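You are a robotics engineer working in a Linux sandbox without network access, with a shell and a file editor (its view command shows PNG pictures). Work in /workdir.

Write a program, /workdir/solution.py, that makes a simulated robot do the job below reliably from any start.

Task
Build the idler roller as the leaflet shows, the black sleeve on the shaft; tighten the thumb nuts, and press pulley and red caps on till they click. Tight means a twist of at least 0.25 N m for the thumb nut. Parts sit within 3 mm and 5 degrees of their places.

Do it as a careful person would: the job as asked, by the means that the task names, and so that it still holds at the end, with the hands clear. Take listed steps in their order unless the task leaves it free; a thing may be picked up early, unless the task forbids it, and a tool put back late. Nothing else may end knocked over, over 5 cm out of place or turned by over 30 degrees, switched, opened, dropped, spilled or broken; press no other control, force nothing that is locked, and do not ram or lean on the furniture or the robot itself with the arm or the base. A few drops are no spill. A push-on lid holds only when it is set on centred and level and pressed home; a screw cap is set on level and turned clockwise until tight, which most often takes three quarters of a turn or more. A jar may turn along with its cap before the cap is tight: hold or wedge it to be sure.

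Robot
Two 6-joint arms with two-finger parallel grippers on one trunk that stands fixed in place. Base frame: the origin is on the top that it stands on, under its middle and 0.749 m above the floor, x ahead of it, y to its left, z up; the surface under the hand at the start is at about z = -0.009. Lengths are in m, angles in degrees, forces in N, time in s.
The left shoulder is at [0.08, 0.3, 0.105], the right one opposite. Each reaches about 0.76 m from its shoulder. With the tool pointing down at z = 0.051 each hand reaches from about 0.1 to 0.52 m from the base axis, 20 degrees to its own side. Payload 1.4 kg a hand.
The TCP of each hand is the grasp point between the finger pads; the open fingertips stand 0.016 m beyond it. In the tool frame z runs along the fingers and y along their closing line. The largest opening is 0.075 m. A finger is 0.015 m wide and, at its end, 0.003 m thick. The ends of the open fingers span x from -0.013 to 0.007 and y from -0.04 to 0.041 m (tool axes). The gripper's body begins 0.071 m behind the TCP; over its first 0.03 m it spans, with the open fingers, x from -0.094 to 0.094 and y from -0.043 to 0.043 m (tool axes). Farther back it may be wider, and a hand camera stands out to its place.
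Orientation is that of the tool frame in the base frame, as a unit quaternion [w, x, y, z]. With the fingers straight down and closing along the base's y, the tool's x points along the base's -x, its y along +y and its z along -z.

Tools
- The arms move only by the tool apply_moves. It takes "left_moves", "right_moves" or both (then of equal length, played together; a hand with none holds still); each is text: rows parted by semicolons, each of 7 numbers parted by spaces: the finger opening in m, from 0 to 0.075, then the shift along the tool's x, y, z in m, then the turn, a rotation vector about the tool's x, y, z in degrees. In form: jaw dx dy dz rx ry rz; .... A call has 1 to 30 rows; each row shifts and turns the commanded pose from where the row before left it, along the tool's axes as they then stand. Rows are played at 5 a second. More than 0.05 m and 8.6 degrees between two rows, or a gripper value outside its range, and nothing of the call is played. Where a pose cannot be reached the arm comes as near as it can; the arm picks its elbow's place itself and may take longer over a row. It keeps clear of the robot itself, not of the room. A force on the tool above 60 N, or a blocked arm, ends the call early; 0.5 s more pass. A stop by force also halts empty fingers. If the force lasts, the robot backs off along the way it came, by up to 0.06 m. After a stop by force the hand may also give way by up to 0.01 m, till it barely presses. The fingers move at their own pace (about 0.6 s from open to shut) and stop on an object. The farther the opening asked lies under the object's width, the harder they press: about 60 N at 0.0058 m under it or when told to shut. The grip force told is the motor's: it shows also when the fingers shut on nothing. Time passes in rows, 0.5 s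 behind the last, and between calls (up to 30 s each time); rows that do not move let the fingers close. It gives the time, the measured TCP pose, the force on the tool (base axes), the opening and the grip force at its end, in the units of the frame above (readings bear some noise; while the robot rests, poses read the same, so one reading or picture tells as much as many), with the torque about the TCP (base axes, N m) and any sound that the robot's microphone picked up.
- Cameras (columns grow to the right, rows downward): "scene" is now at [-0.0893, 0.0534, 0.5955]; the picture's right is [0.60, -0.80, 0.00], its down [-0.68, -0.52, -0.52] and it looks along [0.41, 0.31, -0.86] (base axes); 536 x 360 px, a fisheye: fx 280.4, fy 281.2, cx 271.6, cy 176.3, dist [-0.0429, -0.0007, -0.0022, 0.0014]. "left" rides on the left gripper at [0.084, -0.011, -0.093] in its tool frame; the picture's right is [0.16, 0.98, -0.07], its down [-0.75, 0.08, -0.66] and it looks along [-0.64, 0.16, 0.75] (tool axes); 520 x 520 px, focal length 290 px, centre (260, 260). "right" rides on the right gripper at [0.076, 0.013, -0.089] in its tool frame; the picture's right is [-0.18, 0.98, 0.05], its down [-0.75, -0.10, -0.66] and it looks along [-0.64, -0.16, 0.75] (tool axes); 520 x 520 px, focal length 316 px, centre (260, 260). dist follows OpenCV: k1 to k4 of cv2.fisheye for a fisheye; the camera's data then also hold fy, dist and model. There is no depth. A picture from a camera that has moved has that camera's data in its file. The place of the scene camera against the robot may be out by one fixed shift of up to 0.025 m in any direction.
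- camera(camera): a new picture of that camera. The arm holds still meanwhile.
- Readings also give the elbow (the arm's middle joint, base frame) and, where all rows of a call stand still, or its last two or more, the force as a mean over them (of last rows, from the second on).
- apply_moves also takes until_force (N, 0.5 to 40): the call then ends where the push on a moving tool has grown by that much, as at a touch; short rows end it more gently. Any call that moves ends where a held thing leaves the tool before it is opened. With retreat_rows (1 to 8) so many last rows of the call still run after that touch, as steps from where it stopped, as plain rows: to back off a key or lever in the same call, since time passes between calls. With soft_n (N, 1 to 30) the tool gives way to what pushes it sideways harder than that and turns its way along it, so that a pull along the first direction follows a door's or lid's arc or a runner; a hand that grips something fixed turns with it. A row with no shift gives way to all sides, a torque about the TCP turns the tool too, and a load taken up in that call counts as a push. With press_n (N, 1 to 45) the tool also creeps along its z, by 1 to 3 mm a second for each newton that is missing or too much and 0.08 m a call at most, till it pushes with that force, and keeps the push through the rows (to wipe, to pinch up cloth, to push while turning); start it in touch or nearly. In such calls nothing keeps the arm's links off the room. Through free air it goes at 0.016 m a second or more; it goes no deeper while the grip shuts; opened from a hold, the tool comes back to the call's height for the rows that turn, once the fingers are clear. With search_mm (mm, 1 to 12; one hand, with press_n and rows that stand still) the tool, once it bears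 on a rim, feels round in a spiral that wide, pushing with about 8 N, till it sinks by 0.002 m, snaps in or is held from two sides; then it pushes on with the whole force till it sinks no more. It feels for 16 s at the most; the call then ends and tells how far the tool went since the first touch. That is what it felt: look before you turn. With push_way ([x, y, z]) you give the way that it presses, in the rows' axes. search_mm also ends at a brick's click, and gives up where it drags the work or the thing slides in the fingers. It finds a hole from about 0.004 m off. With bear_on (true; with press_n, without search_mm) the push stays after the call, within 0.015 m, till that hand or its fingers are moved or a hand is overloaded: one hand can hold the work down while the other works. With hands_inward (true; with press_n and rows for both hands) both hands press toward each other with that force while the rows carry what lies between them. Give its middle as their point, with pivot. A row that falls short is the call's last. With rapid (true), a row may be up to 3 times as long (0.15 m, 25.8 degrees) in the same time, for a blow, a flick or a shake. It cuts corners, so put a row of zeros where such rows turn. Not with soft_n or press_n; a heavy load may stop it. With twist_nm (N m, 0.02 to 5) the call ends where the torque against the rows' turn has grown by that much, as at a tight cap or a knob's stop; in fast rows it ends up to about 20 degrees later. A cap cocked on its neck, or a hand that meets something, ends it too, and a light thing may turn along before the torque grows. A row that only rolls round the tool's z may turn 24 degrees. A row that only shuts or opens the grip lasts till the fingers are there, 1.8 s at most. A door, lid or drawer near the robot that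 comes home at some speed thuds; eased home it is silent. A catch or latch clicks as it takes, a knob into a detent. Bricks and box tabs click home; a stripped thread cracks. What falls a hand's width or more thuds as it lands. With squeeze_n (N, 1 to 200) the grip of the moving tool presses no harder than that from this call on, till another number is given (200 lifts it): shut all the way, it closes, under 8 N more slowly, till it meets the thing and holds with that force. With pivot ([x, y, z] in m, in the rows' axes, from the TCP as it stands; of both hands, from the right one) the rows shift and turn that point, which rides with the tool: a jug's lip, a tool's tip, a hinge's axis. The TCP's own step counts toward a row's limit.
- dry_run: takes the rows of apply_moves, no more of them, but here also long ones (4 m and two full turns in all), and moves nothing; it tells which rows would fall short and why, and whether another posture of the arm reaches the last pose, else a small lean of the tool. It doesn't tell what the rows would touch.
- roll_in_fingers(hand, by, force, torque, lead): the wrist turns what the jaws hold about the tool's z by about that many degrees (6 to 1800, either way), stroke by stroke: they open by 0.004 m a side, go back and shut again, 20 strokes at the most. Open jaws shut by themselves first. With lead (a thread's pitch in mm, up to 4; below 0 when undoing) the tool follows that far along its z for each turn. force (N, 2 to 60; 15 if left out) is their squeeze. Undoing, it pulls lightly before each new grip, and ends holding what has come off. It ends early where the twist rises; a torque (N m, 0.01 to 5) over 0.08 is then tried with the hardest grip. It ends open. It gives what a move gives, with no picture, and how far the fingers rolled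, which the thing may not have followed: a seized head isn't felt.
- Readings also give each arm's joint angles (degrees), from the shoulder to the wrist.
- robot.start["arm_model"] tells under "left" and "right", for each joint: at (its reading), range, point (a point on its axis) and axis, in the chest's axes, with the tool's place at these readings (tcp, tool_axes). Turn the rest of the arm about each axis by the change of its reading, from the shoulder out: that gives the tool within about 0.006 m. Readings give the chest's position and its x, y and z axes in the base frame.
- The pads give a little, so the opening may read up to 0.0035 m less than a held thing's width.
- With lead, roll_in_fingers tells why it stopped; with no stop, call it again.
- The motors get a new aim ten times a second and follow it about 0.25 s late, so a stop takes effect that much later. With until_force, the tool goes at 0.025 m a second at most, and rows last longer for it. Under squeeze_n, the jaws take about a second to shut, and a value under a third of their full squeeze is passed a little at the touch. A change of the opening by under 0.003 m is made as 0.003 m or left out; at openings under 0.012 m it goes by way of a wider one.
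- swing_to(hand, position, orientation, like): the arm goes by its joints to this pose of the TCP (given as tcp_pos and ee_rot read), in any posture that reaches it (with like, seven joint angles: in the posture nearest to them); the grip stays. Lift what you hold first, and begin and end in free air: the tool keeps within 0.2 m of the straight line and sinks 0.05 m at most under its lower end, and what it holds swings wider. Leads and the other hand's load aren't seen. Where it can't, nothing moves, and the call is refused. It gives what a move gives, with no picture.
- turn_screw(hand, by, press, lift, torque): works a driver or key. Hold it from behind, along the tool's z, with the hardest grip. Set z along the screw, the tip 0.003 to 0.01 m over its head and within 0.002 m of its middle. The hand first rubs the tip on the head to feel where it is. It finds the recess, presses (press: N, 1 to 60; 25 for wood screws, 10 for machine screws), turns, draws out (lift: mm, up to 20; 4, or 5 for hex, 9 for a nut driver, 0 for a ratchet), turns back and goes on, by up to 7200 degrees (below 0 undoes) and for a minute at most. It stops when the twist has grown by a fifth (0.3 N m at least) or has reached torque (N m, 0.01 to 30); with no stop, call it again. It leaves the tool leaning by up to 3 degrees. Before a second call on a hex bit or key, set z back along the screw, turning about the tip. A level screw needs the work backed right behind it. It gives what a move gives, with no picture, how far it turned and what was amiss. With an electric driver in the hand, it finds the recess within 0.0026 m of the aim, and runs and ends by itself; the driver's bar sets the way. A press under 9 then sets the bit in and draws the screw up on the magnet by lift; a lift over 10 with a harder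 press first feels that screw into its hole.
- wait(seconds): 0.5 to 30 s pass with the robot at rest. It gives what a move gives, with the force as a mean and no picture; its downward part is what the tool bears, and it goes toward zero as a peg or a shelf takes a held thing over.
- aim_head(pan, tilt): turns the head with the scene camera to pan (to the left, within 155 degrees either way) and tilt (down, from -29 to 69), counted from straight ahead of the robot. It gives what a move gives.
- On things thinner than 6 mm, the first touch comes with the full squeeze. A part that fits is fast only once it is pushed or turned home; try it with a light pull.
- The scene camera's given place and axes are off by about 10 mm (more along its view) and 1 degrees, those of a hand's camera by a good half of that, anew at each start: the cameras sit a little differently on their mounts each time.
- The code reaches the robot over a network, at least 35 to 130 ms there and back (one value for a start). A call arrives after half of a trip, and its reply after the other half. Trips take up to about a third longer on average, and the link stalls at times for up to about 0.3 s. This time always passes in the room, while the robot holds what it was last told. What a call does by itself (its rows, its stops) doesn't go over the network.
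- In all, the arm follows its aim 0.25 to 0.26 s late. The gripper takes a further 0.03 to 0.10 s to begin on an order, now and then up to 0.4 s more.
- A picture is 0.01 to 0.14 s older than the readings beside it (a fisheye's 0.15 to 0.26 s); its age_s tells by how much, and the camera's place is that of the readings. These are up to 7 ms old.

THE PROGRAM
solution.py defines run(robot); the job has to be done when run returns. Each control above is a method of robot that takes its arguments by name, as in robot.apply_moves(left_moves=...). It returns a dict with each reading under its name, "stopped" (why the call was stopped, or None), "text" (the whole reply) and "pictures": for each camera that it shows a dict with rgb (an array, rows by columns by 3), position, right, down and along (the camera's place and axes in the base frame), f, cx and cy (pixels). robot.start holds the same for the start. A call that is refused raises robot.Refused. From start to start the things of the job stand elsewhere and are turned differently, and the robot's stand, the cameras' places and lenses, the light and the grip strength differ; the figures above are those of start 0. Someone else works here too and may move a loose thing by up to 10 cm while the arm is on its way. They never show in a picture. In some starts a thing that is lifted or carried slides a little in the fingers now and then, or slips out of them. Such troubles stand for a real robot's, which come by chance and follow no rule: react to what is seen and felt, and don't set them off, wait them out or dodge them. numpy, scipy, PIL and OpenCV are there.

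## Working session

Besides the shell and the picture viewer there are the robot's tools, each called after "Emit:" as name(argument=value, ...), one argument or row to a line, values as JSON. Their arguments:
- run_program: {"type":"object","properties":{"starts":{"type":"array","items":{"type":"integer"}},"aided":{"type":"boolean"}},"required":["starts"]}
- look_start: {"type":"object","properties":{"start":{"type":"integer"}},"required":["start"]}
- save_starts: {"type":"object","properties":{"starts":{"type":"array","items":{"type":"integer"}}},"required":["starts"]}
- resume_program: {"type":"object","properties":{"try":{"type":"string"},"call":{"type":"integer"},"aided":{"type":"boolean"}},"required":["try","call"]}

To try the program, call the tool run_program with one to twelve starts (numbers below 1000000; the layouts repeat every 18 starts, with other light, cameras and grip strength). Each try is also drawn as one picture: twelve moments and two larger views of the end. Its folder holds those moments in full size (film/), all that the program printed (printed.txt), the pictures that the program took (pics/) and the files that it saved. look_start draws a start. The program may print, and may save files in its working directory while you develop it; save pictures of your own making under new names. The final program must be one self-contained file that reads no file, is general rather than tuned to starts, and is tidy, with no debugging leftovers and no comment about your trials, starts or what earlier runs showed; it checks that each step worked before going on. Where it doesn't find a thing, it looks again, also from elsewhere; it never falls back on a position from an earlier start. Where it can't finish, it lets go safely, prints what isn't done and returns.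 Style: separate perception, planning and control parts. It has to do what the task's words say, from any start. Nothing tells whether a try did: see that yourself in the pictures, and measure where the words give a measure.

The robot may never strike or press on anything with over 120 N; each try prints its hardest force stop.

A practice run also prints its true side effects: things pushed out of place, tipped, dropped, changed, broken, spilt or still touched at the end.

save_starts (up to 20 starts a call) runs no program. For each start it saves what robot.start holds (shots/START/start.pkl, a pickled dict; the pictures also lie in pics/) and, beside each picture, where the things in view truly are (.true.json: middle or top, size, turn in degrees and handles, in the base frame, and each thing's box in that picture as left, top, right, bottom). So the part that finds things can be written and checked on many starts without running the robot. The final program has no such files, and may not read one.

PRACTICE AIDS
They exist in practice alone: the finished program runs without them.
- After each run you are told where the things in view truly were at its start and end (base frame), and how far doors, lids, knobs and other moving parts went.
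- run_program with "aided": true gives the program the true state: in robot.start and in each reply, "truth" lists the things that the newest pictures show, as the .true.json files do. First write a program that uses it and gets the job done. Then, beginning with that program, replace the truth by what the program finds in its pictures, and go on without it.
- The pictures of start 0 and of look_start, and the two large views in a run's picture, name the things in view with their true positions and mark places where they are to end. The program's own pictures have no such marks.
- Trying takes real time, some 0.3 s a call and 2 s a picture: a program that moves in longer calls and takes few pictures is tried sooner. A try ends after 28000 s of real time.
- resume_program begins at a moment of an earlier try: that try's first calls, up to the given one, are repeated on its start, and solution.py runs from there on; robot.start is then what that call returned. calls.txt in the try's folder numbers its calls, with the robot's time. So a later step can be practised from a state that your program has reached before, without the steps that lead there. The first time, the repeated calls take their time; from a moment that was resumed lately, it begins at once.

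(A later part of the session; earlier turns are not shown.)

```bash
cd /workdir && cat src/i_*.py
```

```text
# ======================================================================================
# The job: taking things, putting them down and pushing them
# ======================================================================================

FINGERTIPS = np.array([1, 0, TIP])
# By what shift and tilt a part may be seen off its place, before the later steps bring it home.
PLAY = {SHELL: (2.2, 5), SHAFT: (6, 7), SLEEVE: (3.5, 3),
        PULLEY: (9, 8), CAP: (2.2, 5), NUT: (6.5, 10), RED_CAP: (3, 12)}


def spiral(way, count=18):
    """Offsets that circle a way ever wider."""
    across = unit(np.cross(way, X if abs(way[2]) > 0.5 else Z))
    return [rot(way * 62 * k) @ across * (0.8 + 0.11 * k) for k in range(count)]


class Hands(Bench):
    """Takes things and brings them to a place on the bed, watching with the hand camera all the way."""

    def __init__(self, robot):
        super().__init__(robot)
        self.origins = {}   # kind -> the pose in which the last part of it lay

    def look(self, arm, *things):
        """Takes a picture; returns which of the things, held or not, are missed in it."""
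        def seen(thing):
            if thing in arm.held:
                return self.eyes.follow_held(picture, arm, thing)
            return self.eyes.follow(picture, arm, thing, leniency=DIM if thing.kind is NUT else LIKELY)

        picture = self.eyes.picture(arm)
        return [thing for thing in things if not seen(thing)]

    def see(self, arm, *things):
        """Takes a picture that has to show these things; looks a little farther for those that it misses."""
        missed = self.look(arm, *things)
        for thing in missed:
            self.belief.shake(thing, 6, 4 if thing is self.bed else 12)
        for thing in missed and self.look(arm, *missed):
            if thing is not self.bed and thing not in arm.held:
                self.forget(thing)
            raise Trouble(f"the {thing.kind.name} is not where it was")

    def measure(self, arm, thing, shift, tilt, picture=None, leniency=LIKELY):
        """Whether a built-in thing is seen; if so its place, doubtful by this much in its own axes, is corrected."""
        place, picture = thing.place, picture or self.eyes.picture(arm)
        self.belief.shake(self.bed, 1, 0.5)
        if not self.eyes.follow(picture, arm, self.bed):
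            return False
        self.belief.tie(thing, place, spread(shift, tilt, thing.pose))
        slides = int(np.broadcast_to(shift, 3)[2] * 1.5)
        starts = [thing.pose @ pose(Z * 1.5 * k) for k in range(-slides, slides + 1)]
        seen = self.eyes.follow(picture, arm, thing, *starts, leniency=leniency)
        self.belief.mount(thing, inv(self.bed.pose) @ thing.pose if seen else place)
        return bool(seen)

    def confirm(self, arm, thing, place, leniency=LIKELY):
        """Checks that a thing which was let go sits at its place; if not, it counts as loose again."""
        seen, (most_shift, most_tilt) = None, PLAY[thing.kind]
        if thing.kind is SHELL and place[2, 1] < 0:
            most_tilt *= 3      # the upper shell will roll it straight
        for yaw in (None, 30, -30):
            picture = None
            if yaw:
                picture, arm = self.picture_of(thing.middle, 190, yaw)
            self.belief.mount(thing, place)
            if arm and self.measure(arm, thing, 2, 6, picture, leniency):
                seen, (shift, tilt) = thing.place, gap(thing.place, place)
                if shift < most_shift and tilt < most_tilt:
                    return self.belief.mount(thing, place)
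        self.belief.tie(thing, place if seen is None else seen, spread(1.5, 5))
        if seen is None:
            self.forget(thing)
        raise Trouble(f"the {thing.kind.name} does not sit at its place")

    def grip(self, arm, thing, grasp, width):
        """Shuts the fingers; returns the thing's pose in the tool frame."""
        arm.set_jaws(0, squeeze_n=200)
        arm.load = thing.kind.weight
        if not -4.5 < arm.width - width < 2:
            self.forget(*{thing} & {*self.belief.loose()})
            raise Trouble(f"the fingers missed the {thing.kind.name}")
        return pose((inv(arm.tool) @ thing.pose @ grasp)[:3, 3] * [1, 0, 1]) @ inv(grasp)

    def take(self, arm, thing, grasp, width):
        """Picks the thing up with the tool at this pose in its frame, unless it lies otherwise than it seemed."""
        def above(height):
            return shifted(thing.pose @ grasp, Z * height)

        heights = apply(thing.pose, thing.kind.shape.points)[:, 2] - apply(above(0), FINGERTIPS)[2]
        clear, last_bit = heights.max() + 5, 2.0 * (heights.min() > -1)
        self.travel(arm, above(LOOK_HEIGHT), min(WIDE_OPEN, width + 30))
        self.belief.shake(thing, 2, 3)
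        planned = thing.pose
        self.review(self.eyes.picture(arm), arm, thing)
        if max(gap(thing.pose, planned)) > 15:
            return False
        self.see(arm, thing)
        arm.opening = width + GAP_TO_TAKE
        arm.glide(above(clear))
        self.see(arm, thing)
        arm.settle(above(clear), (3, 2, 4, 3, 3, 3))
        arm.glide(above(last_bit))
        self.see(arm, thing)
        for height in (last_bit, last_bit + 2, last_bit + 4):
            if height > last_bit:
                self.link.relax(arm)
                arm.sink(-3)
            goal = arm.raised(above(0), height)
            if arm.settle(goal, (1.3, 1.5, 1.3, 2, 2, 2), tries=3):
                break
        if gap(arm.tool, goal)[0] > 4:
            raise Trouble(f"the fingers do not get round the {thing.kind.name}")
        if height:
            arm.sink(arm.tool[2, 3] - above(-last_bit)[2, 3])
        arm.held[thing] = Fit(self.grip(arm, thing, grasp, width), spread((1, 0.4, 0.8), (1.5, 2, 1.5)))
        if not self.draw_off(arm, thing):
            self.origins[thing.kind] = thing.pose
        self.lift(arm, 25)
        self.see(arm, thing)
        return True

    def draw_off(self, arm, thing):
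        """Whether a held part sat on the shaft's end; if so, it is drawn off."""
        x, y, z = apply(inv(self.bed.pose), thing.middle) / self.belief.scale
        threaded = thing.kind in (SLEEVE, PULLEY) and x > 20 and abs(y) < 6 and z > AXIS_Z - 5
        if threaded:
            outward = thing.pose[:3, 2] * np.sign(thing.pose[:3, 2] @ self.bed.pose[:3, 0])
            arm.glide(shifted(arm.tool, outward * (SHAFT_HALF + 15 + thing.kind.shape.high[2] - x)), 4)
        return threaded

    def lift(self, arm, height):
        """Raises the hand straight up, or by the shoulder where that is out of reach. Held back, it lets go."""
        start, goal = arm.tool, shifted(arm.tool, Z * height)
        if joint_margin(self.belief.rough_joints(arm.side, goal)) > 0:
            arm.glide(goal)
        else:
            arm.sink(-height)
        if goal[2, 3] - arm.tool[2, 3] > 11:
            arm.glide(start)
            if arm.opening < arm.width - 3:
                self.release(arm)
            else:
                arm.set_jaws(arm.width - 4)
            raise Trouble(f"the {arm.side} hand is caught")

    def bring(self, arm, thing, errand):
        """Carries a held thing to an errand's first station; returns the turn of it that suits the hand best."""
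        grasp = inv(arm.held[thing].pose)
        _, spin = self.planner.reach(arm.side, thing, errand, grasp, arm.width, GAP_TO_LEAVE, reserve=0)
        if spin is None:
            raise Trouble(f"the {thing.kind.name} sits badly in the fingers")
        self.travel(arm, errand.stations[0] @ spin @ grasp)
        return spin

    def fetch(self, kind, places, sides=tuple(SIDES), wish=Errand.wish):
        """Gets a part into a hand that can hold it at all these places on the bed, and to the first of them.

        Returns the arm, the thing and the places, turned as the hand has the thing.
        """
        stopover_cost = STOPOVER_COST
        for _ in range(MOST_STOPOVERS + 4):
            if kind not in self.unseen or not self.belief.loose([kind]):
                self.search(kind)
            things = self.belief.loose([kind])
            if not things:
                raise Trouble(f"no {kind.name} is to be seen")
            errand = Errand([self.bed.pose @ place for place in places], sides, wish)
            in_the_way = [thing for thing in things if gap(thing.pose, errand.stations[-1])[0] < 30]
            leg = self.planner.first_leg(in_the_way or things, errand, stopover_cost)
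            if not leg:
                self.forget(*things)
                raise Trouble(f"no hand can bring a {kind.name} to its place")
            arm = self.arms[leg.side]
            if not self.take(arm, leg.thing, leg.grasp, leg.width):
                continue
            if not leg.stopover:
                return arm, leg.thing, places @ self.bring(arm, leg.thing, errand)
            self.set_down(arm, leg.thing, leg.stopover.stations[-1] @ self.bring(arm, leg.thing, leg.stopover), room=14)
            stopover_cost *= 3
        raise Trouble(f"the {kind.name} does not come to lie as needed")

    def set_down(self, arm, thing, frame, room):
        """Lays a held thing down from a little above this pose, opening in two stages lest it roll."""
        self.look(arm, thing)
        arm.glide(shifted(frame, Z * 4) @ inv(arm.held[thing].pose))
        arm.settle(shifted(frame, Z * 3), (2, 2, 2, 3, 3, 3), arm.held[thing].pose, tries=3)
        arm.sink((arm.tool @ arm.held[thing].pose)[2, 3] - frame[2, 3] + 3)
        self.release(arm, 4)
        self.release(arm, room)
        self.lay(thing)
        if abs(arm.tool[2, 1]) > 0.4:
            arm.glide(arm.tool @ pose(Z * -15))
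        self.lift(arm, LOOK_HEIGHT)
        with contextlib.suppress(Trouble):
            self.see(arm, thing)

    def release(self, arm, gap_wanted=GAP_TO_LEAVE):
        """Opens the fingers, though not so far that they wedge themselves between other things."""
        with contextlib.suppress(Trouble):
            self.link.relax(arm)
        for thing, grip in arm.held.items():
            self.belief.put(thing, arm.tool @ grip.pose)
            self.belief.constrain({**self.belief.hand_slopes(arm.side, arm.joints, thing.pose), thing: np.eye(6)},
                                  np.zeros(6), spread(2, 4))
        arm.held, gripped = {}, arm.width
        for _ in range(2):
            arm.set_jaws(gripped + gap_wanted + 1)
            if arm.width > arm.opening - 2:
                return
        arm.set_jaws(max(arm.width - 3, gripped + 3))

    def place_of(self, arm, carried):
        """Where on the bed a pose that the hand carries is."""
        return inv(self.bed.pose) @ arm.tool @ carried

    def align(self, arm, thing, place, tolerances, at=np.eye(4)):
        """Brings the held thing to a place on the bed, as closely as the camera confirms.

        The tolerances hold at a pose in the held thing's frame.
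        """
        for leeway in (1.2, 1.2, 1.2, 1.4, 1.6, 2, 2.5, 3, 4, 6):
            self.see(arm, self.bed, thing)
            goal, carried = self.bed.pose @ place @ at, arm.held[thing].pose @ at
            if norm(arm.misfit(goal, tolerances, carried)[0]) < leeway:
                return
            if not arm.settle(goal, tolerances, carried, tries=6) and leeway in (1.4, 2.5):
                arm.friction, arm.bias = np.zeros((2, 6))
                arm.renew_aim()
        raise Trouble(f"the {thing.kind.name} cannot be lined up")

    def hover(self, arm, thing, place, height, tolerances):
        """Lines the held thing up at the pose from which it sinks by this height to a place."""
        self.belief.shake(self.bed, 1, 0.5)
        self.see(arm, self.bed, thing)
        above = inv(self.bed.pose) @ arm.raised(self.bed.pose @ place, height)
        arm.glide(self.bed.pose @ shifted(above, Z * 2) @ inv(arm.held[thing].pose))
        self.align(arm, thing, above, tolerances)

    def lower(self, arm, carried, place, enough, offsets):
        """Whether a carried pose gets down to within enough of a place; landing short, it feels for the way in."""
        def offset():
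            return (self.place_of(arm, carried) - place)[:3, 3]

        arm.sink(offset()[2] + 2.5)
        down = self.link.wriggle([Push(arm, carried, -Z)], 4, offsets, lambda: offset()[2] < enough)
        return down and norm(offset()[:2]) < 7

    def touch(self, arm, thing, point, way, force, opening, doubt, short=2, others=(), final=None):
        """Puts the fingertips a little short of a point of a built-in thing; returns their pose in the tool frame.

        The hand stands so that it can push the thing to a final place, with the other arm as it is or at others.
        """
        place, others = thing.place, [self.arms[OPPOSITE[arm.side]].joints, *others]
        self.belief.mount(thing, place if final is None else final)
        face, run_up = pose(apply(thing.pose, point), self.bed.pose[:3, :3]), gap(place, thing.place)[0]
        tool = self.planner.pushing(arm.side, face[:3, 3], way, force, opening, others, run_up)
        tips, face = None if tool is None else inv(tool) @ shifted(face, -way * GAP_TO_PUSH), inv(thing.pose) @ face
        self.belief.mount(thing, place)
        if tips is None:
            raise Trouble(f"the {arm.side} hand cannot get at the {thing.kind.name}")
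        self.travel(arm, shifted(thing.pose @ face, Z * 5 - way * 24) @ inv(tips), opening, alone=False)
        for distance in (short + 10, short + 2):
            self.measure(arm, thing, doubt, 0.05)
            arm.glide(shifted(thing.pose @ face, -way * distance) @ inv(tips))
        if not self.measure(arm, thing, np.minimum(doubt, 2), 0.05):
            raise Trouble(f"the {thing.kind.name} is not seen at its place")
        arm.settle(shifted(thing.pose @ face, -way * short), (1.3, 1.2, 1.2, 2, 2, 2), tips, tries=6)
        if gap(arm.tool @ tips, shifted(thing.pose @ face, -way * short))[0] > 5:
            raise Trouble(f"something is in the {arm.side} hand's way")
        return tips

    def free_hands(self):
        """Gets both hands clear of the work; what one still holds goes back to where it was taken."""
        for arm in self.arms.values():
            for thing, grip in arm.held.items():
                thing.pose = arm.tool @ grip.pose
            arm.set_jaws(arm.opening)
            if arm.held and arm.width < 3:
                self.forget(arm.held.popitem()[0])
            if not arm.held and arm.width > arm.opening + 3:
                self.release(arm)
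            if arm.tool[2, 3] < self.belief.table + 100:
                self.lift(arm, self.belief.table + 110 - arm.tool[2, 3])
        for arm in self.arms.values():
            for thing, grip in list(arm.held.items()):
                try:
                    self.travel(arm, shifted(self.origins[thing.kind], Z * 25) @ inv(grip.pose))
                finally:
                    self.set_down(arm, thing, self.origins[thing.kind], room=6)
```

```bash
cd /workdir && cat src/f_*.py
```

```text
# ======================================================================================
# Planning
# ======================================================================================

BODY_BALLS = np.array([(-84, y, -84, 28) for y in (-33, 0, 33)]
                      + [(x, y, -84, 28) for x in (-56, -28, -4) for y in (-33, 33)]
                      + [(x, y, -95, 24) for x in (15, 45, 78) for y in (-14, 14)]
                      + [(-44, 0, -128, 40), (-44, 0, -166, 44)], float)
# The robot refuses to bring these balls, on the hand as it is read, to the feet of its arms.
GUARD_BALLS = np.array([(x, y * sign, z, radius) for sign in (1, -1)
                        for x, y, z, radius in ((-2, 35, 4, 64), (-5, 43, -51, 71), (-57, 38, -50, 73))], float)
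ARM_FEET = np.array([(61, y, 48) for y in (-369, -231, 231, 369)], float)
POLE_RADIUS, ARMS_APART, BODY_MARGIN, LOOK_HEIGHT = 60.0, 20.0, 6.0, 45.0
WIDE_OPEN, GAP_TO_TAKE, GAP_TO_LEAVE, GAP_TO_PUSH = 75.0, 11.0, 8.0, 4.0
LIGHT_PUSH, HARDEST_PUSH = 10, 51
EASY_TILT = 33.0  # of a hand that is down at the table
RESERVE = 4.0   # of reach and room, kept for a part that comes to sit a little off in the fingers
STOPOVER_COST, MOST_STOPOVERS = 4.0, 3
TURN_STEP = 8
PARKED = np.array([0, -10, 22, -12, 0, 0.0])


@functools.lru_cache(maxsize=None)
def hand_balls(opening):
    """Centres and radii of balls that stand for the hand; those on the fingers are mere points."""
    heights = TIP - np.r_[0:30:2.5, 30:79:8]
    finger = np.array([[np.interp(z, rail[::-1, 2], rail[::-1, k]) for k in range(3)] + [0]
                       for rail in [*FINGER_RAILS, *(FINGER_RAILS[:2] + FINGER_RAILS[:1:-1]) / 2] for z in heights])
    finger[:, 1] += opening / 2
    return np.vstack([finger, finger * [1, -1, 1, 1], BODY_BALLS])


def arm_balls(side, joints):
    """Balls that stand for the arm, from the motor that juts out of its wrist down to its foot."""
    frames = link_frames(side, joints)
    shoulder, elbow, wrist = (frame[:3, 3] for frame in frames[1:4])
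    links = ((wrist, elbow), (elbow, shoulder), (shoulder, arm_base(side) * [1, 1, 0]))
    return np.array([[*apply(frames[3], (68, 0, LINKS[4][2])), 34]]
                    + [[*(a + (b - a) * share), 45] for a, b in links for share in (0, 0.2, 0.4, 0.6, 0.8)])


def joint_margin(joints):
    return np.nan_to_num(np.minimum(joints - JOINT_LOW, JOINT_HIGH - joints).min(-1), nan=-90)


def joint_path(waypoints, pace=1.0):
    """Joint angles in steps of about a row, from the first waypoint (left out) through the others."""
    path = []
    for a, b in zip(waypoints, waypoints[1:]):
        count = max(1, int(np.ceil(norm((b - a) / [4.5, 5, 6, 7, 7, 7]) / pace)))
        path += [a + (b - a) * k / count for k in range(1, count + 1)]
    return path


def eased(kind, frames, grasp, lean):
    """A part's resting poses, each leaning by up to so much where that lets the hand stand more upright."""
    result = []
    for frame in frames:
        along = (frame @ grasp)[:3, 2]
        frame = turned(frame, unit(np.cross(along, -Z)) * np.clip(angle(along, -Z) - EASY_TILT, 0, lean),
                       apply(frame, kind.shape.middle))
        result.append(shifted(frame, -Z * (frame[2, 3] + (kind.shape.points @ frame[2, :3]).min())))
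    return np.array(result)


@dataclass
class Errand:
    """A part is to be held at these poses in turn; the wish rates the hand's poses at the last one."""

    stations: list
    sides: tuple = tuple(SIDES)
    wish: Callable = lambda tools: 0


@dataclass
class Leg:
    """Which hand takes which thing how, and where it lays it down if it cannot run the errand itself."""

    thing: Thing
    side: str
    grasp: np.ndarray
    width: float
    stopover: Errand | None


class Planner:
    """Chooses hand poses and ways that keep clear of everything known."""

    def __init__(self, belief, arms):
        self.belief, self.arms = belief, arms
        self.furniture = []     # (shape, pose over the table) of what never moves
        self.parkings = {}
        self.goals = []         # (side, hand pose) of the routes in this attempt
        self.mishaps = []       # (side, hand pose, awkwardness) of those in attempts that failed

    def conclude(self, worked):
        """Ends an attempt. If it failed, the next one is to use other hand poses, above all for the last ones."""
        blamed = [(side, tool, 1 + 5 * 0.5**age) for age, (side, tool) in enumerate(reversed(self.goals))]
        self.goals, self.mishaps = [], [] if worked else self.mishaps + blamed

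    def furnish(self, furniture):
        self.furniture = furniture
        self.parkings = {side: self.parking(side) for side in SIDES}

    def fixed_solids(self):
        return [(shape, shifted(frame, Z * self.belief.table)) for shape, frame in self.furniture]

    def room(self, balls, ignored=()):
        """The distance of each ball from all that stands on the table, where that is small."""
        points, radii = balls[..., :3], balls[..., 3]
        distance = norm(points[..., :2]) - POLE_RADIUS
        for shape, frame in [thing.solid for thing in self.belief.things if thing not in ignored] + self.fixed_solids():
            local = apply(inv(frame), points)
            near = norm(local - np.clip(local, shape.low, shape.high)) < radii + 30
            if near.any():
                distance[near] = np.minimum(distance[near], shape.distance(local[near]))
        return distance - radii

    def placed(self, side, joints, balls):
        """Balls that ride on the hand, followed by those of the arm, in the base frame."""
        return np.vstack([np.c_[apply(self.belief.tool(side, joints), balls[:, :3]), balls[:, 3]],
                          arm_balls(side, joints + self.belief.values[side, "offsets"])])

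    def clearance(self, side, joints, opening, held={}, ignored=(), others=None):
        """Least distance from anything else, for each of a list of joint angles and the opening at each.

        The other arm counts where it stands, or else at each of the joint angles in others.
        """
        loads = [apply(grip.pose, thing.kind.shape.points) for thing, grip in held.items()]
        loads = [np.pad(points[::len(points) // 50 + 1], ((0, 0), (0, 1))) for points in loads]
        balls = np.array([self.placed(side, each, np.vstack([hand_balls(round(width)), *loads]))[:-7]
                          for each, width in zip(joints, np.broadcast_to(opening, len(joints)))])
        distance = np.minimum(self.room(balls, [*held, *ignored]) - BODY_MARGIN * (balls[..., 3] > 0),
                              balls[..., 2] - balls[..., 3] - self.belief.table)
        other = self.arms[OPPOSITE[side]]
        hand = np.vstack([hand_balls(round(other.width))[:-len(BODY_BALLS):5] + [0, 0, 0, 6], BODY_BALLS])
        for each in [other.joints] if others is None else others:
            theirs = self.placed(other.side, each, hand)
            apart = (cdist(balls[..., :3].reshape(-1, 3), theirs[:, :3]) - theirs[:, 3]).min(1)
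            distance = np.minimum(distance, apart.reshape(distance.shape) - balls[..., 3] - ARMS_APART)
        guarded = [cdist(ARM_FEET, apply(forward(side, each), GUARD_BALLS[:, :3])) - GUARD_BALLS[:, 3]
                   for each in joints]
        return np.minimum(distance.min(1), np.min(guarded, (1, 2)))

    def strain(self, side, tools, reserve=RESERVE):
        """How awkward each hand pose is for the arm; infinite where it cannot be reached."""
        joints = self.belief.rough_joints(side, tools)
        margin = joint_margin(joints)
        body = tools[..., :3, :3] @ BODY_BALLS[:, :3].T + tools[..., :3, 3:]
        from_base = np.linalg.norm(body[..., :2, :] - arm_base(side)[:2, None], axis=-2).min(-1)
        strain = ((np.maximum(12 - margin, 0) / 5)**2 + (np.maximum(170 - from_base, 0) / 25)**2
                  + (np.maximum(-45 - joints[..., 2], 0) / 8)**2 + (joints[..., 5] / 200)**2
                  + 6 * (1 + tools[..., 2, 2]))
        above = (body[..., 2, :] - BODY_BALLS[:, 3]).min(-1) - self.belief.table
        spare = np.min([margin, (from_base - 105) / 3, (joints[..., 2] + 70) / 2.5, above + 2], 0)
        return np.where(spare > reserve, strain, np.inf)

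    def misgivings(self, side, tools):
        """How awkward hand poses count for being like those of attempts that failed."""
        def unlikeness(tool):
            return (norm(tools[:, :3, 3] - tool[:3, 3]) / 40)**2 + 3 * np.sum((tools - tool)[:, :3, :3]**2, (1, 2))

        return sum(cost * np.exp(-unlikeness(tool)) for whose, tool, cost in self.mishaps if whose == side)

    def choose(self, side, ways, opening, ignored=(), extra=0, others=(), tries=60, reserve=RESERVE):
        """The cost and index of the best of some ways, each a row of hand poses.

        The other arm counts at each of the joint angles in others, or else as parked.
        """
        ways, others, best = np.array(ways), others or [self.parkings[OPPOSITE[side]]], (np.inf, None)
        strains = self.strain(side, ways, reserve)
        costs = (strains.mean(1) + strains.max(1)) / 2 + self.misgivings(side, ways[:, 0]) + extra
        for index in np.argsort(costs)[:tries]:
            if costs[index] >= best[0]:
                break
            joints = [self.belief.joints(side, tool) for tool in ways[index]]
            clearance = self.clearance(side, joints, opening, ignored=ignored, others=others).min()
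            if clearance > reserve - 5:
                best = min(best, (costs[index] + max(4 - clearance, 0)**2 / 4, index), key=lambda each: each[0])
        return best

    def reach(self, side, thing, errand, grasp, width, gap_at_end, reserve):
        """The cost of an errand by this grasp, and the best of the turns that leave the thing looking the same."""
        if side not in errand.sides:
            return np.inf, None
        turns = np.array(thing.kind.symmetries)
        ways = np.array(errand.stations) @ turns[:, None] @ grasp
        openings = [width] * (len(errand.stations) - 1) + [width + gap_at_end]
        cost, index = self.choose(side, ways, openings, [thing], errand.wish(ways[:, -1]), tries=16, reserve=reserve)
        return cost, None if index is None else turns[index]

    def stopovers(self, kind, holds):
        """Where a part can lie on the free table between the arms.

        Returns the poses, the strain of taking it from there by each hold, and for each
        hold the pose in which to let it go and the strain of that.
        """
        def least_strain(side, frames, grasp, width):
            balls, tools = hand_balls(round(width + GAP_TO_TAKE)), frames @ grasp
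            clear = (tools[:, 2, :3] @ balls[:, :3].T + tools[:, 2, 3:] - balls[:, 3]).min(1) > 0
            strains = np.full((len(floors), len(frames)), np.inf)
            strains[:, clear] = self.strain(side, floors[:, None] @ tools[clear])
            return floors @ frames[strains.argmin(1)], strains.min(1) + cramped + 5 * (rank >= kind.usual)

        spots = np.array([(x, y, self.belief.table) for x in range(120, 481, 30) for y in range(-150, 151, 30)])
        room = self.room(np.c_[spots + Z * 5, np.full(len(spots), kind.shape.radius + 20)])
        remote = norm((spots[:, :2] - [200, 0]) * [0.4, 1]) - 4 * np.minimum(room, 25) + 1000 * (room < 0)
        floors = np.array([pose(spot, rot(Z * yaw)) for spot in spots[np.argsort(remote)[:12]]
                           for yaw in range(0, 360, 20)])
        rows, cramped = [], (np.maximum(200 - cdist(floors[:, :2, 3], ARM_FEET[:, :2]).min(1), 0) / 50)**2
        for rank, (rest, lean) in enumerate(zip(kind.rests, kind.leans)):
            lying = kind.lying(rest, 0, np.zeros(3)) @ np.array(kind.symmetries)
            _, taking = zip(*(least_strain(side, lying, grasp, width) for side, grasp, width in holds))
            leaning, leaving = zip(*(least_strain(side, eased(kind, lying, grasp, lean), grasp, width)
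                                     for side, grasp, width in holds))
            rows.append((floors @ lying[0], *(np.stack(columns, 1) for columns in (taking, leaning, leaving))))
        return [np.concatenate(column) for column in zip(*rows)]

    def first_leg(self, things, errand, stopover_cost, reserve=RESERVE):
        """How the cheapest way, if there is any, begins to run an errand with one of these like things."""
        kind = things[0].kind
        holds = [(side, grasp, width) for side in SIDES for grasp, width in zip(kind.grasps, kind.widths)]
        awkward = np.tile(kind.awkward, len(SIDES))

        def holding(thing, frame, hold):
            side, grasp, width = holds[hold]
            frame = shifted(frame, Z * max(0, self.belief.table - apply(frame, kind.shape.points)[:, 2].min()))
            return self.reach(side, thing, Errand(way_in(frame, Z * LOOK_HEIGHT)), grasp, width, GAP_TO_TAKE, reserve)

        ending = awkward + [self.reach(side, things[0], errand, grasp, width, GAP_TO_LEAVE, reserve)[0]
                            for side, grasp, width in holds]
        starting = np.array([[holding(thing, thing.pose, hold)[0] for hold in range(len(holds))] for thing in things])
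        lying, taking, leaning, leaving = self.stopovers(kind, holds)
        for tolerated in np.linspace(3, 30, 300):     # by how much a stopover may turn out worse than it was rated
            to_go = ending
            for _ in range(MOST_STOPOVERS):
                onward = taking + to_go
                through = awkward + leaving + stopover_cost + onward.min(1, keepdims=True)
                to_go = np.minimum(ending, through.min(0))
            which, hold = np.unravel_index(np.argmin(starting + to_go), starting.shape)
            if not np.isfinite(starting[which, hold] + to_go[hold]):
                break
            thing, stop, direct = things[which], through[:, hold].argmin(), ending[hold] <= to_go[hold]
            retake = onward[stop].argmin()
            if not direct and (cost := holding(thing, leaning[stop, hold], hold)[0]) > leaving[stop, hold] + tolerated:
                leaving[stop, hold] = cost
            elif not direct and (cost := holding(thing, lying[stop], retake)[0]) > taking[stop, retake] + tolerated:
                taking[stop, retake] = cost
            else:
                thing.pose = thing.pose @ holding(thing, thing.pose, hold)[1]
                return Leg(thing, *holds[hold], None if direct else Errand(way_in(leaning[stop, hold], Z * 25)))
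        return self.first_leg(things, errand, stopover_cost, 1) if reserve > 1 else None

    def view(self, side, mount, point, distance, yaw=0, pitch=15):
        """A hand pose whose camera sees the point in front of the fingers; yaw is from the arm's own."""
        outward = bearing(point - arm_base(side))
        tools, extra = [], []
        for tilt, spin, ahead, share in itertools.product(range(0, 61, 5), range(-100, 101, 20),
                                                          (22, 30), (1, 0.85, 1.2)):
            seen = mount[:3, 3] + rot(Y * -ahead) @ Z * distance * share
            tools.append(pose(point, rot(Z * outward) @ rot(Y * -tilt) @ rot(Z * spin) @ DOWN) @ pose(-seen))
            extra.append(((tilt - pitch) / 15)**2 + ((spin - yaw) / 30)**2 + (ahead > 22) + (share != 1))
        low = np.array(tools)[:, 2, 3] < point[2] + 0.25 * distance
        _, index = self.choose(side, [way_in(tool, Z * -20) for tool in tools],
                               WIDE_OPEN, extra=np.where(low, np.inf, extra))
        return None if index is None else tools[index]

    def pushing(self, side, point, way, force, opening, others, run_up):
        """A hand pose whose fingertips come to stand just before a face at this point, and can push it along a way."""
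        corners = np.array([(x, y * (opening / 2 + 1), TIP) for x in (-5, 7) for y in (-1, 1)])
        tools = []
        for rise, yaw in itertools.product(range(15, 90, 5), range(0, 360, 10)):
            along = heading(bearing(way) + yaw) * np.cos(np.radians(rise)) - Z * np.sin(np.radians(rise))
            if angle(along, way) > (35 if way[2] < -0.5 else 70):
                continue
            for roll in range(0, 360, 180 if opening else 20):
                closing = rot(along * roll) @ unit(np.cross(way, along))
                axes = np.array([np.cross(closing, along), closing, along]).T
                ahead = corners @ axes.T @ way
                foremost = axes @ np.average(corners, 0, np.exp(ahead / 2))
                tools.append(pose(point - foremost - way * (ahead.max() - foremost @ way + GAP_TO_PUSH), axes))
        tools = np.array(tools)
        tools, extra = tools[np.isfinite(self.strain(side, tools))], []
        for tool, joints in zip(tools, self.belief.rough_joints(side, tools)):
            torques = force * way @ self.belief.levers(side, joints, point)
            give = torques / STIFFNESS
            extra.append(4 * np.radians(give) @ torques - 6 * tool[2, 2] if joint_margin(joints + give) > 2 else np.inf)
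        ways = [[shifted(tool, Z * 5 - (20 + run_up) * way), shifted(tool, -(8 + run_up) * way), tool]
                for tool in tools]
        index = self.choose(side, ways, opening, extra=np.array(extra), others=others, tries=1000)[1] if ways else None
        return None if index is None else tools[index]

    def stroke(self, side, frames, grasp, opening, ignored):
        """The longest row of turns, clockwise, through which a hand can spin a thing at each of these poses."""
        middle = bearing(frames[0][:3, 3] - arm_base(side)) - bearing(-(frames[0] @ grasp)[:3, 0])
        spins = middle + np.arange(112, -113, -TURN_STEP)
        turns = np.array([turn(Z * spin) for spin in spins])
        able = [self.choose(side, [way], opening, ignored, -self.misgivings(side, way[:1]))[0] < 14
                for way in np.array(frames) @ turns[:, None] @ grasp]
        rows = [list(row) for can, row in itertools.groupby(range(len(spins)), lambda index: able[index]) if can]
        return turns[max(rows, key=len, default=[])]

    def parking(self, side):
        """Joint angles at which the arm stands folded, as far out of the other's way as it can freely swing."""
        sweep = [PARKED + [SIDES[side] * yaw, 0, 0, 0, 0, 0] for yaw in range(0, 61, 10)]
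        free = np.minimum.accumulate(np.minimum(self.clearance(side, sweep, WIDE_OPEN, others=()), 25))
        return sweep[np.flatnonzero(free == free[0])[-1]]

    def route(self, arm, goal, margin=20.0):
        """A joint path to the goal angles."""
        start, opening = arm.joints, max(arm.width, arm.opening)
        self.goals.append((arm.side, self.belief.tool(arm.side, goal)))
        at_start, at_goal = self.clearance(arm.side, [start, goal], opening, arm.held)
        if at_goal < -5 or joint_margin(goal) < 0:
            raise NoWay(f"the {arm.side} arm has no room where it should go")

        def shortfall(vias):
            path = joint_path([start, *vias, goal], 0.4)
            gone = np.cumsum(norm(np.diff([forward(arm.side, each)[:3, 3] for each in [start, *path]], axis=0)))
            wanted = np.minimum(np.minimum(at_start - 2 + 0.1 * gone, at_goal - 2 + 0.1 * (gone[-1] - gone)), margin)
            return np.max(wanted - self.clearance(arm.side, path, opening, arm.held))

        def ways():
            yield []
            for lift in (4, 8, 13, 20, 30):
                yield [each - [0, lift, 0, 0, 0, 0] for each in (start, goal)]
            random = np.random.default_rng(0)
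            for _ in range(40):
                a, b = (each - [0, random.uniform(0, 20), random.uniform(-3, 8), 0, 0, 0] for each in (start, goal))
                yield [a, a + (b - a) * random.choice([0, 0.5, 1], 6), b]
                inward = np.clip(b[0] - a[0], -24, 24) * random.choice([0, 0, 0.25, 0.5], 2)
                a[0], b[0] = a[0] + inward[0], b[0] - inward[1]
                drawn_in = random.uniform(0, 1) * np.array([0, 1, 1, 1, 1, 0])
                yield [a, a + (PARKED - a) * drawn_in, b + (PARKED - b) * drawn_in, b]

        tried = []
        for vias in ways():
            tried.append((shortfall(vias), vias))
            if tried[-1][0] <= 0:
                break
        worst, vias = min(tried, key=lambda each: each[0])
        if worst > 10:
            raise NoWay(f"no free way for the {arm.side} arm")
        return joint_path([start, *vias, goal])
```

```bash
cd /workdir && grep -n "def reconcile" -A32 src/d_*.py; grep -n "def supported" -A10 src/d_*.py; grep -n "def stands_out" -A22 src/d_*.py; grep -n "FAINT" src/d_*.py | head; cat dev/ed.py; diff -r src src_v5 && echo same
```

```text
393:def reconcile(views, kind, guesses):
394-    """The fit that suits some views best, each a picture and its blockers.
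395-
396-    The thing lies about as guessed, or the other way round.
397-    """
398-    model = SHAFT_ENDS.resize(kind.shape.scale) if kind is SHAFT else kind
399-
400-    def fitted(guess):
401-        fits = [Fit(guess, spread(5, 8))]
402-        for picture, blockers in views * 2:
403-            fits.append(track(picture, model, fits[-1].pose, fits[-1].covariance + spread(1.5, 1), 6, blockers))
404-        supports, shown = np.array([(fit.support, fit.shown) for fit in fits[-len(views):]]).T
405-        return Fit(fits[-1].pose, fits[-1].covariance,
406-                   supports @ shown / max(shown.sum(), 0.5 * len(views)), shown.mean())
407-
408-    guesses = guesses + [kind.reversed(guess) for guess in guesses if kind not in (SLEEVE, PULLEY)]
409-    best = max((fitted(guess @ pose(Z * slid)) for guess in guesses
410-                for slid in ((0, 8, -8) if kind is SHAFT else (0,))),
411-               key=lambda fit: fit.support)
412-    middle = apply(best.pose, kind.shape.middle)
413-    turns = [heading(yaw) * 22 for yaw in range(0, 360, 45)] + [Z * yaw for yaw in (15, -15, 30, -30)]
414-    rival = max((fitted(turned(best.pose, each, middle)) for each in turns), key=lambda fit: fit.support)
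415-    return rival if rival.support > best.support + 0.04 else best
416-
417-
418-def overlap(kind, frame, other, other_frame, slack=3.0):
419-    """Whether two things would take up the same room."""
420-    core = apply(inv(other_frame) @ frame, kind.core)
421-    return np.mean(other.shape.distance(core) < slack) > 0.3
422-
423-
424-def find_tray(pictures, parts, table):
425-    """The pose and size of the tray round these points, by the straight edges of its rim."""
277:def supported(kind, fit, leniency):
278-    """Whether enough of the contour lies on edges; a nut on its side shows ridges rather than an outline."""
279-    return fit.support > leniency * kind.support * (0.8 if kind is NUT and abs(fit.pose[2, 2]) < 0.7 else 1)
280-
281-
282-def plausible(picture, kind, fit, blockers=(), leniency=1.0):
283-    return (supported(kind, fit, leniency) and fit.shown > (0.05 if kind in (BED, SHAFT) else 0.15)
284-            and (kind.colour == "grey" or leniency == EXPECTED or looks_like(picture, kind, fit, blockers)))
285-
286-
287-def knurled(picture, frame):
305:def stands_out(picture, kind, fit):
306-    """Whether the outline parts a thing from its surroundings, unlike a patch of something else."""
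307-    frame, light = fit.pose, picture.features[..., 0]
308-    ring = surroundings(picture, kind.shape, frame)
309-    if kind.colour != "grey":
310-        return picture.colour(kind.colour)[ring].mean() < 0.35 or unmistakable(kind, fit)
311-    if kind is SHAFT:
312-        return gleams(picture, frame)
313-    if kind is NUT and abs(frame[2, 2]) < 0.7:
314-        return knurled(picture, frame)
315-    if kind is NUT:
316-        face = frame @ pose(Z * NUT.shape.high[2] * (frame[2, 2] > 0))
317-        hole, rim = (np.median(picture.sample(light, apply(face, [heading(a) * radius for a in range(0, 360, 30)])))
318-                     for radius in (2, 5.3))
319-        return hole < 0.85 * max(rim, 0.7 * np.median(light[ring]))
320-    inside, outside = picture.sample(picture.features, apply(frame, kind.core)), np.median(picture.features[ring], 0)
321-    dark = np.percentile(inside[:, 0], 25) < 0.6 * np.percentile(light, 90)
322-    return dark and np.median(norm((inside - outside) * [1, 2, 2])) > 0.25 * outside[0]
323-
324-
325-WIDE_SEARCH = (4, 3, 2, 1.3, 0.9, 0.7)
326-
327-
15:DOUBTFUL, LIKELY, FAINT, DIM, EXPECTED = 1.12, 0.85, 0.78, 0.68, 0.6
import glob
def ed(letter,*pairs):
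    p=glob.glob(f'/workdir/src/{letter}_*.py')[0] if len(letter)==1 else letter;s=open(p).read()
    for a,b in zip(pairs[::2],pairs[1::2]):
        assert s.count(a)==1,(s.count(a),a)
        s=s.replace(a,b)
    open(p,'w').write(s)
def redef(letter,text):
    """replace the def (function or method) with the same name and indent"""
    import re
    p=glob.glob(f'/workdir/src/{letter}_*.py')[0];s=open(p).read();text=text.strip('\n')
    ind,name=re.match(r'( *)def (\w+)',text).groups()
    m=list(re.finditer(rf'^{ind}def {name}\(.*\n(?:(?:{ind} .*)?\n)*',s,re.M));assert len(m)==1,(name,len(m));m=m[0]
    tail=len(m.group())-len(m.group().rstrip('\n'))
    open(p,'w').write(s[:m.start()]+text+'\n'*tail+s[m.end():])
same
```

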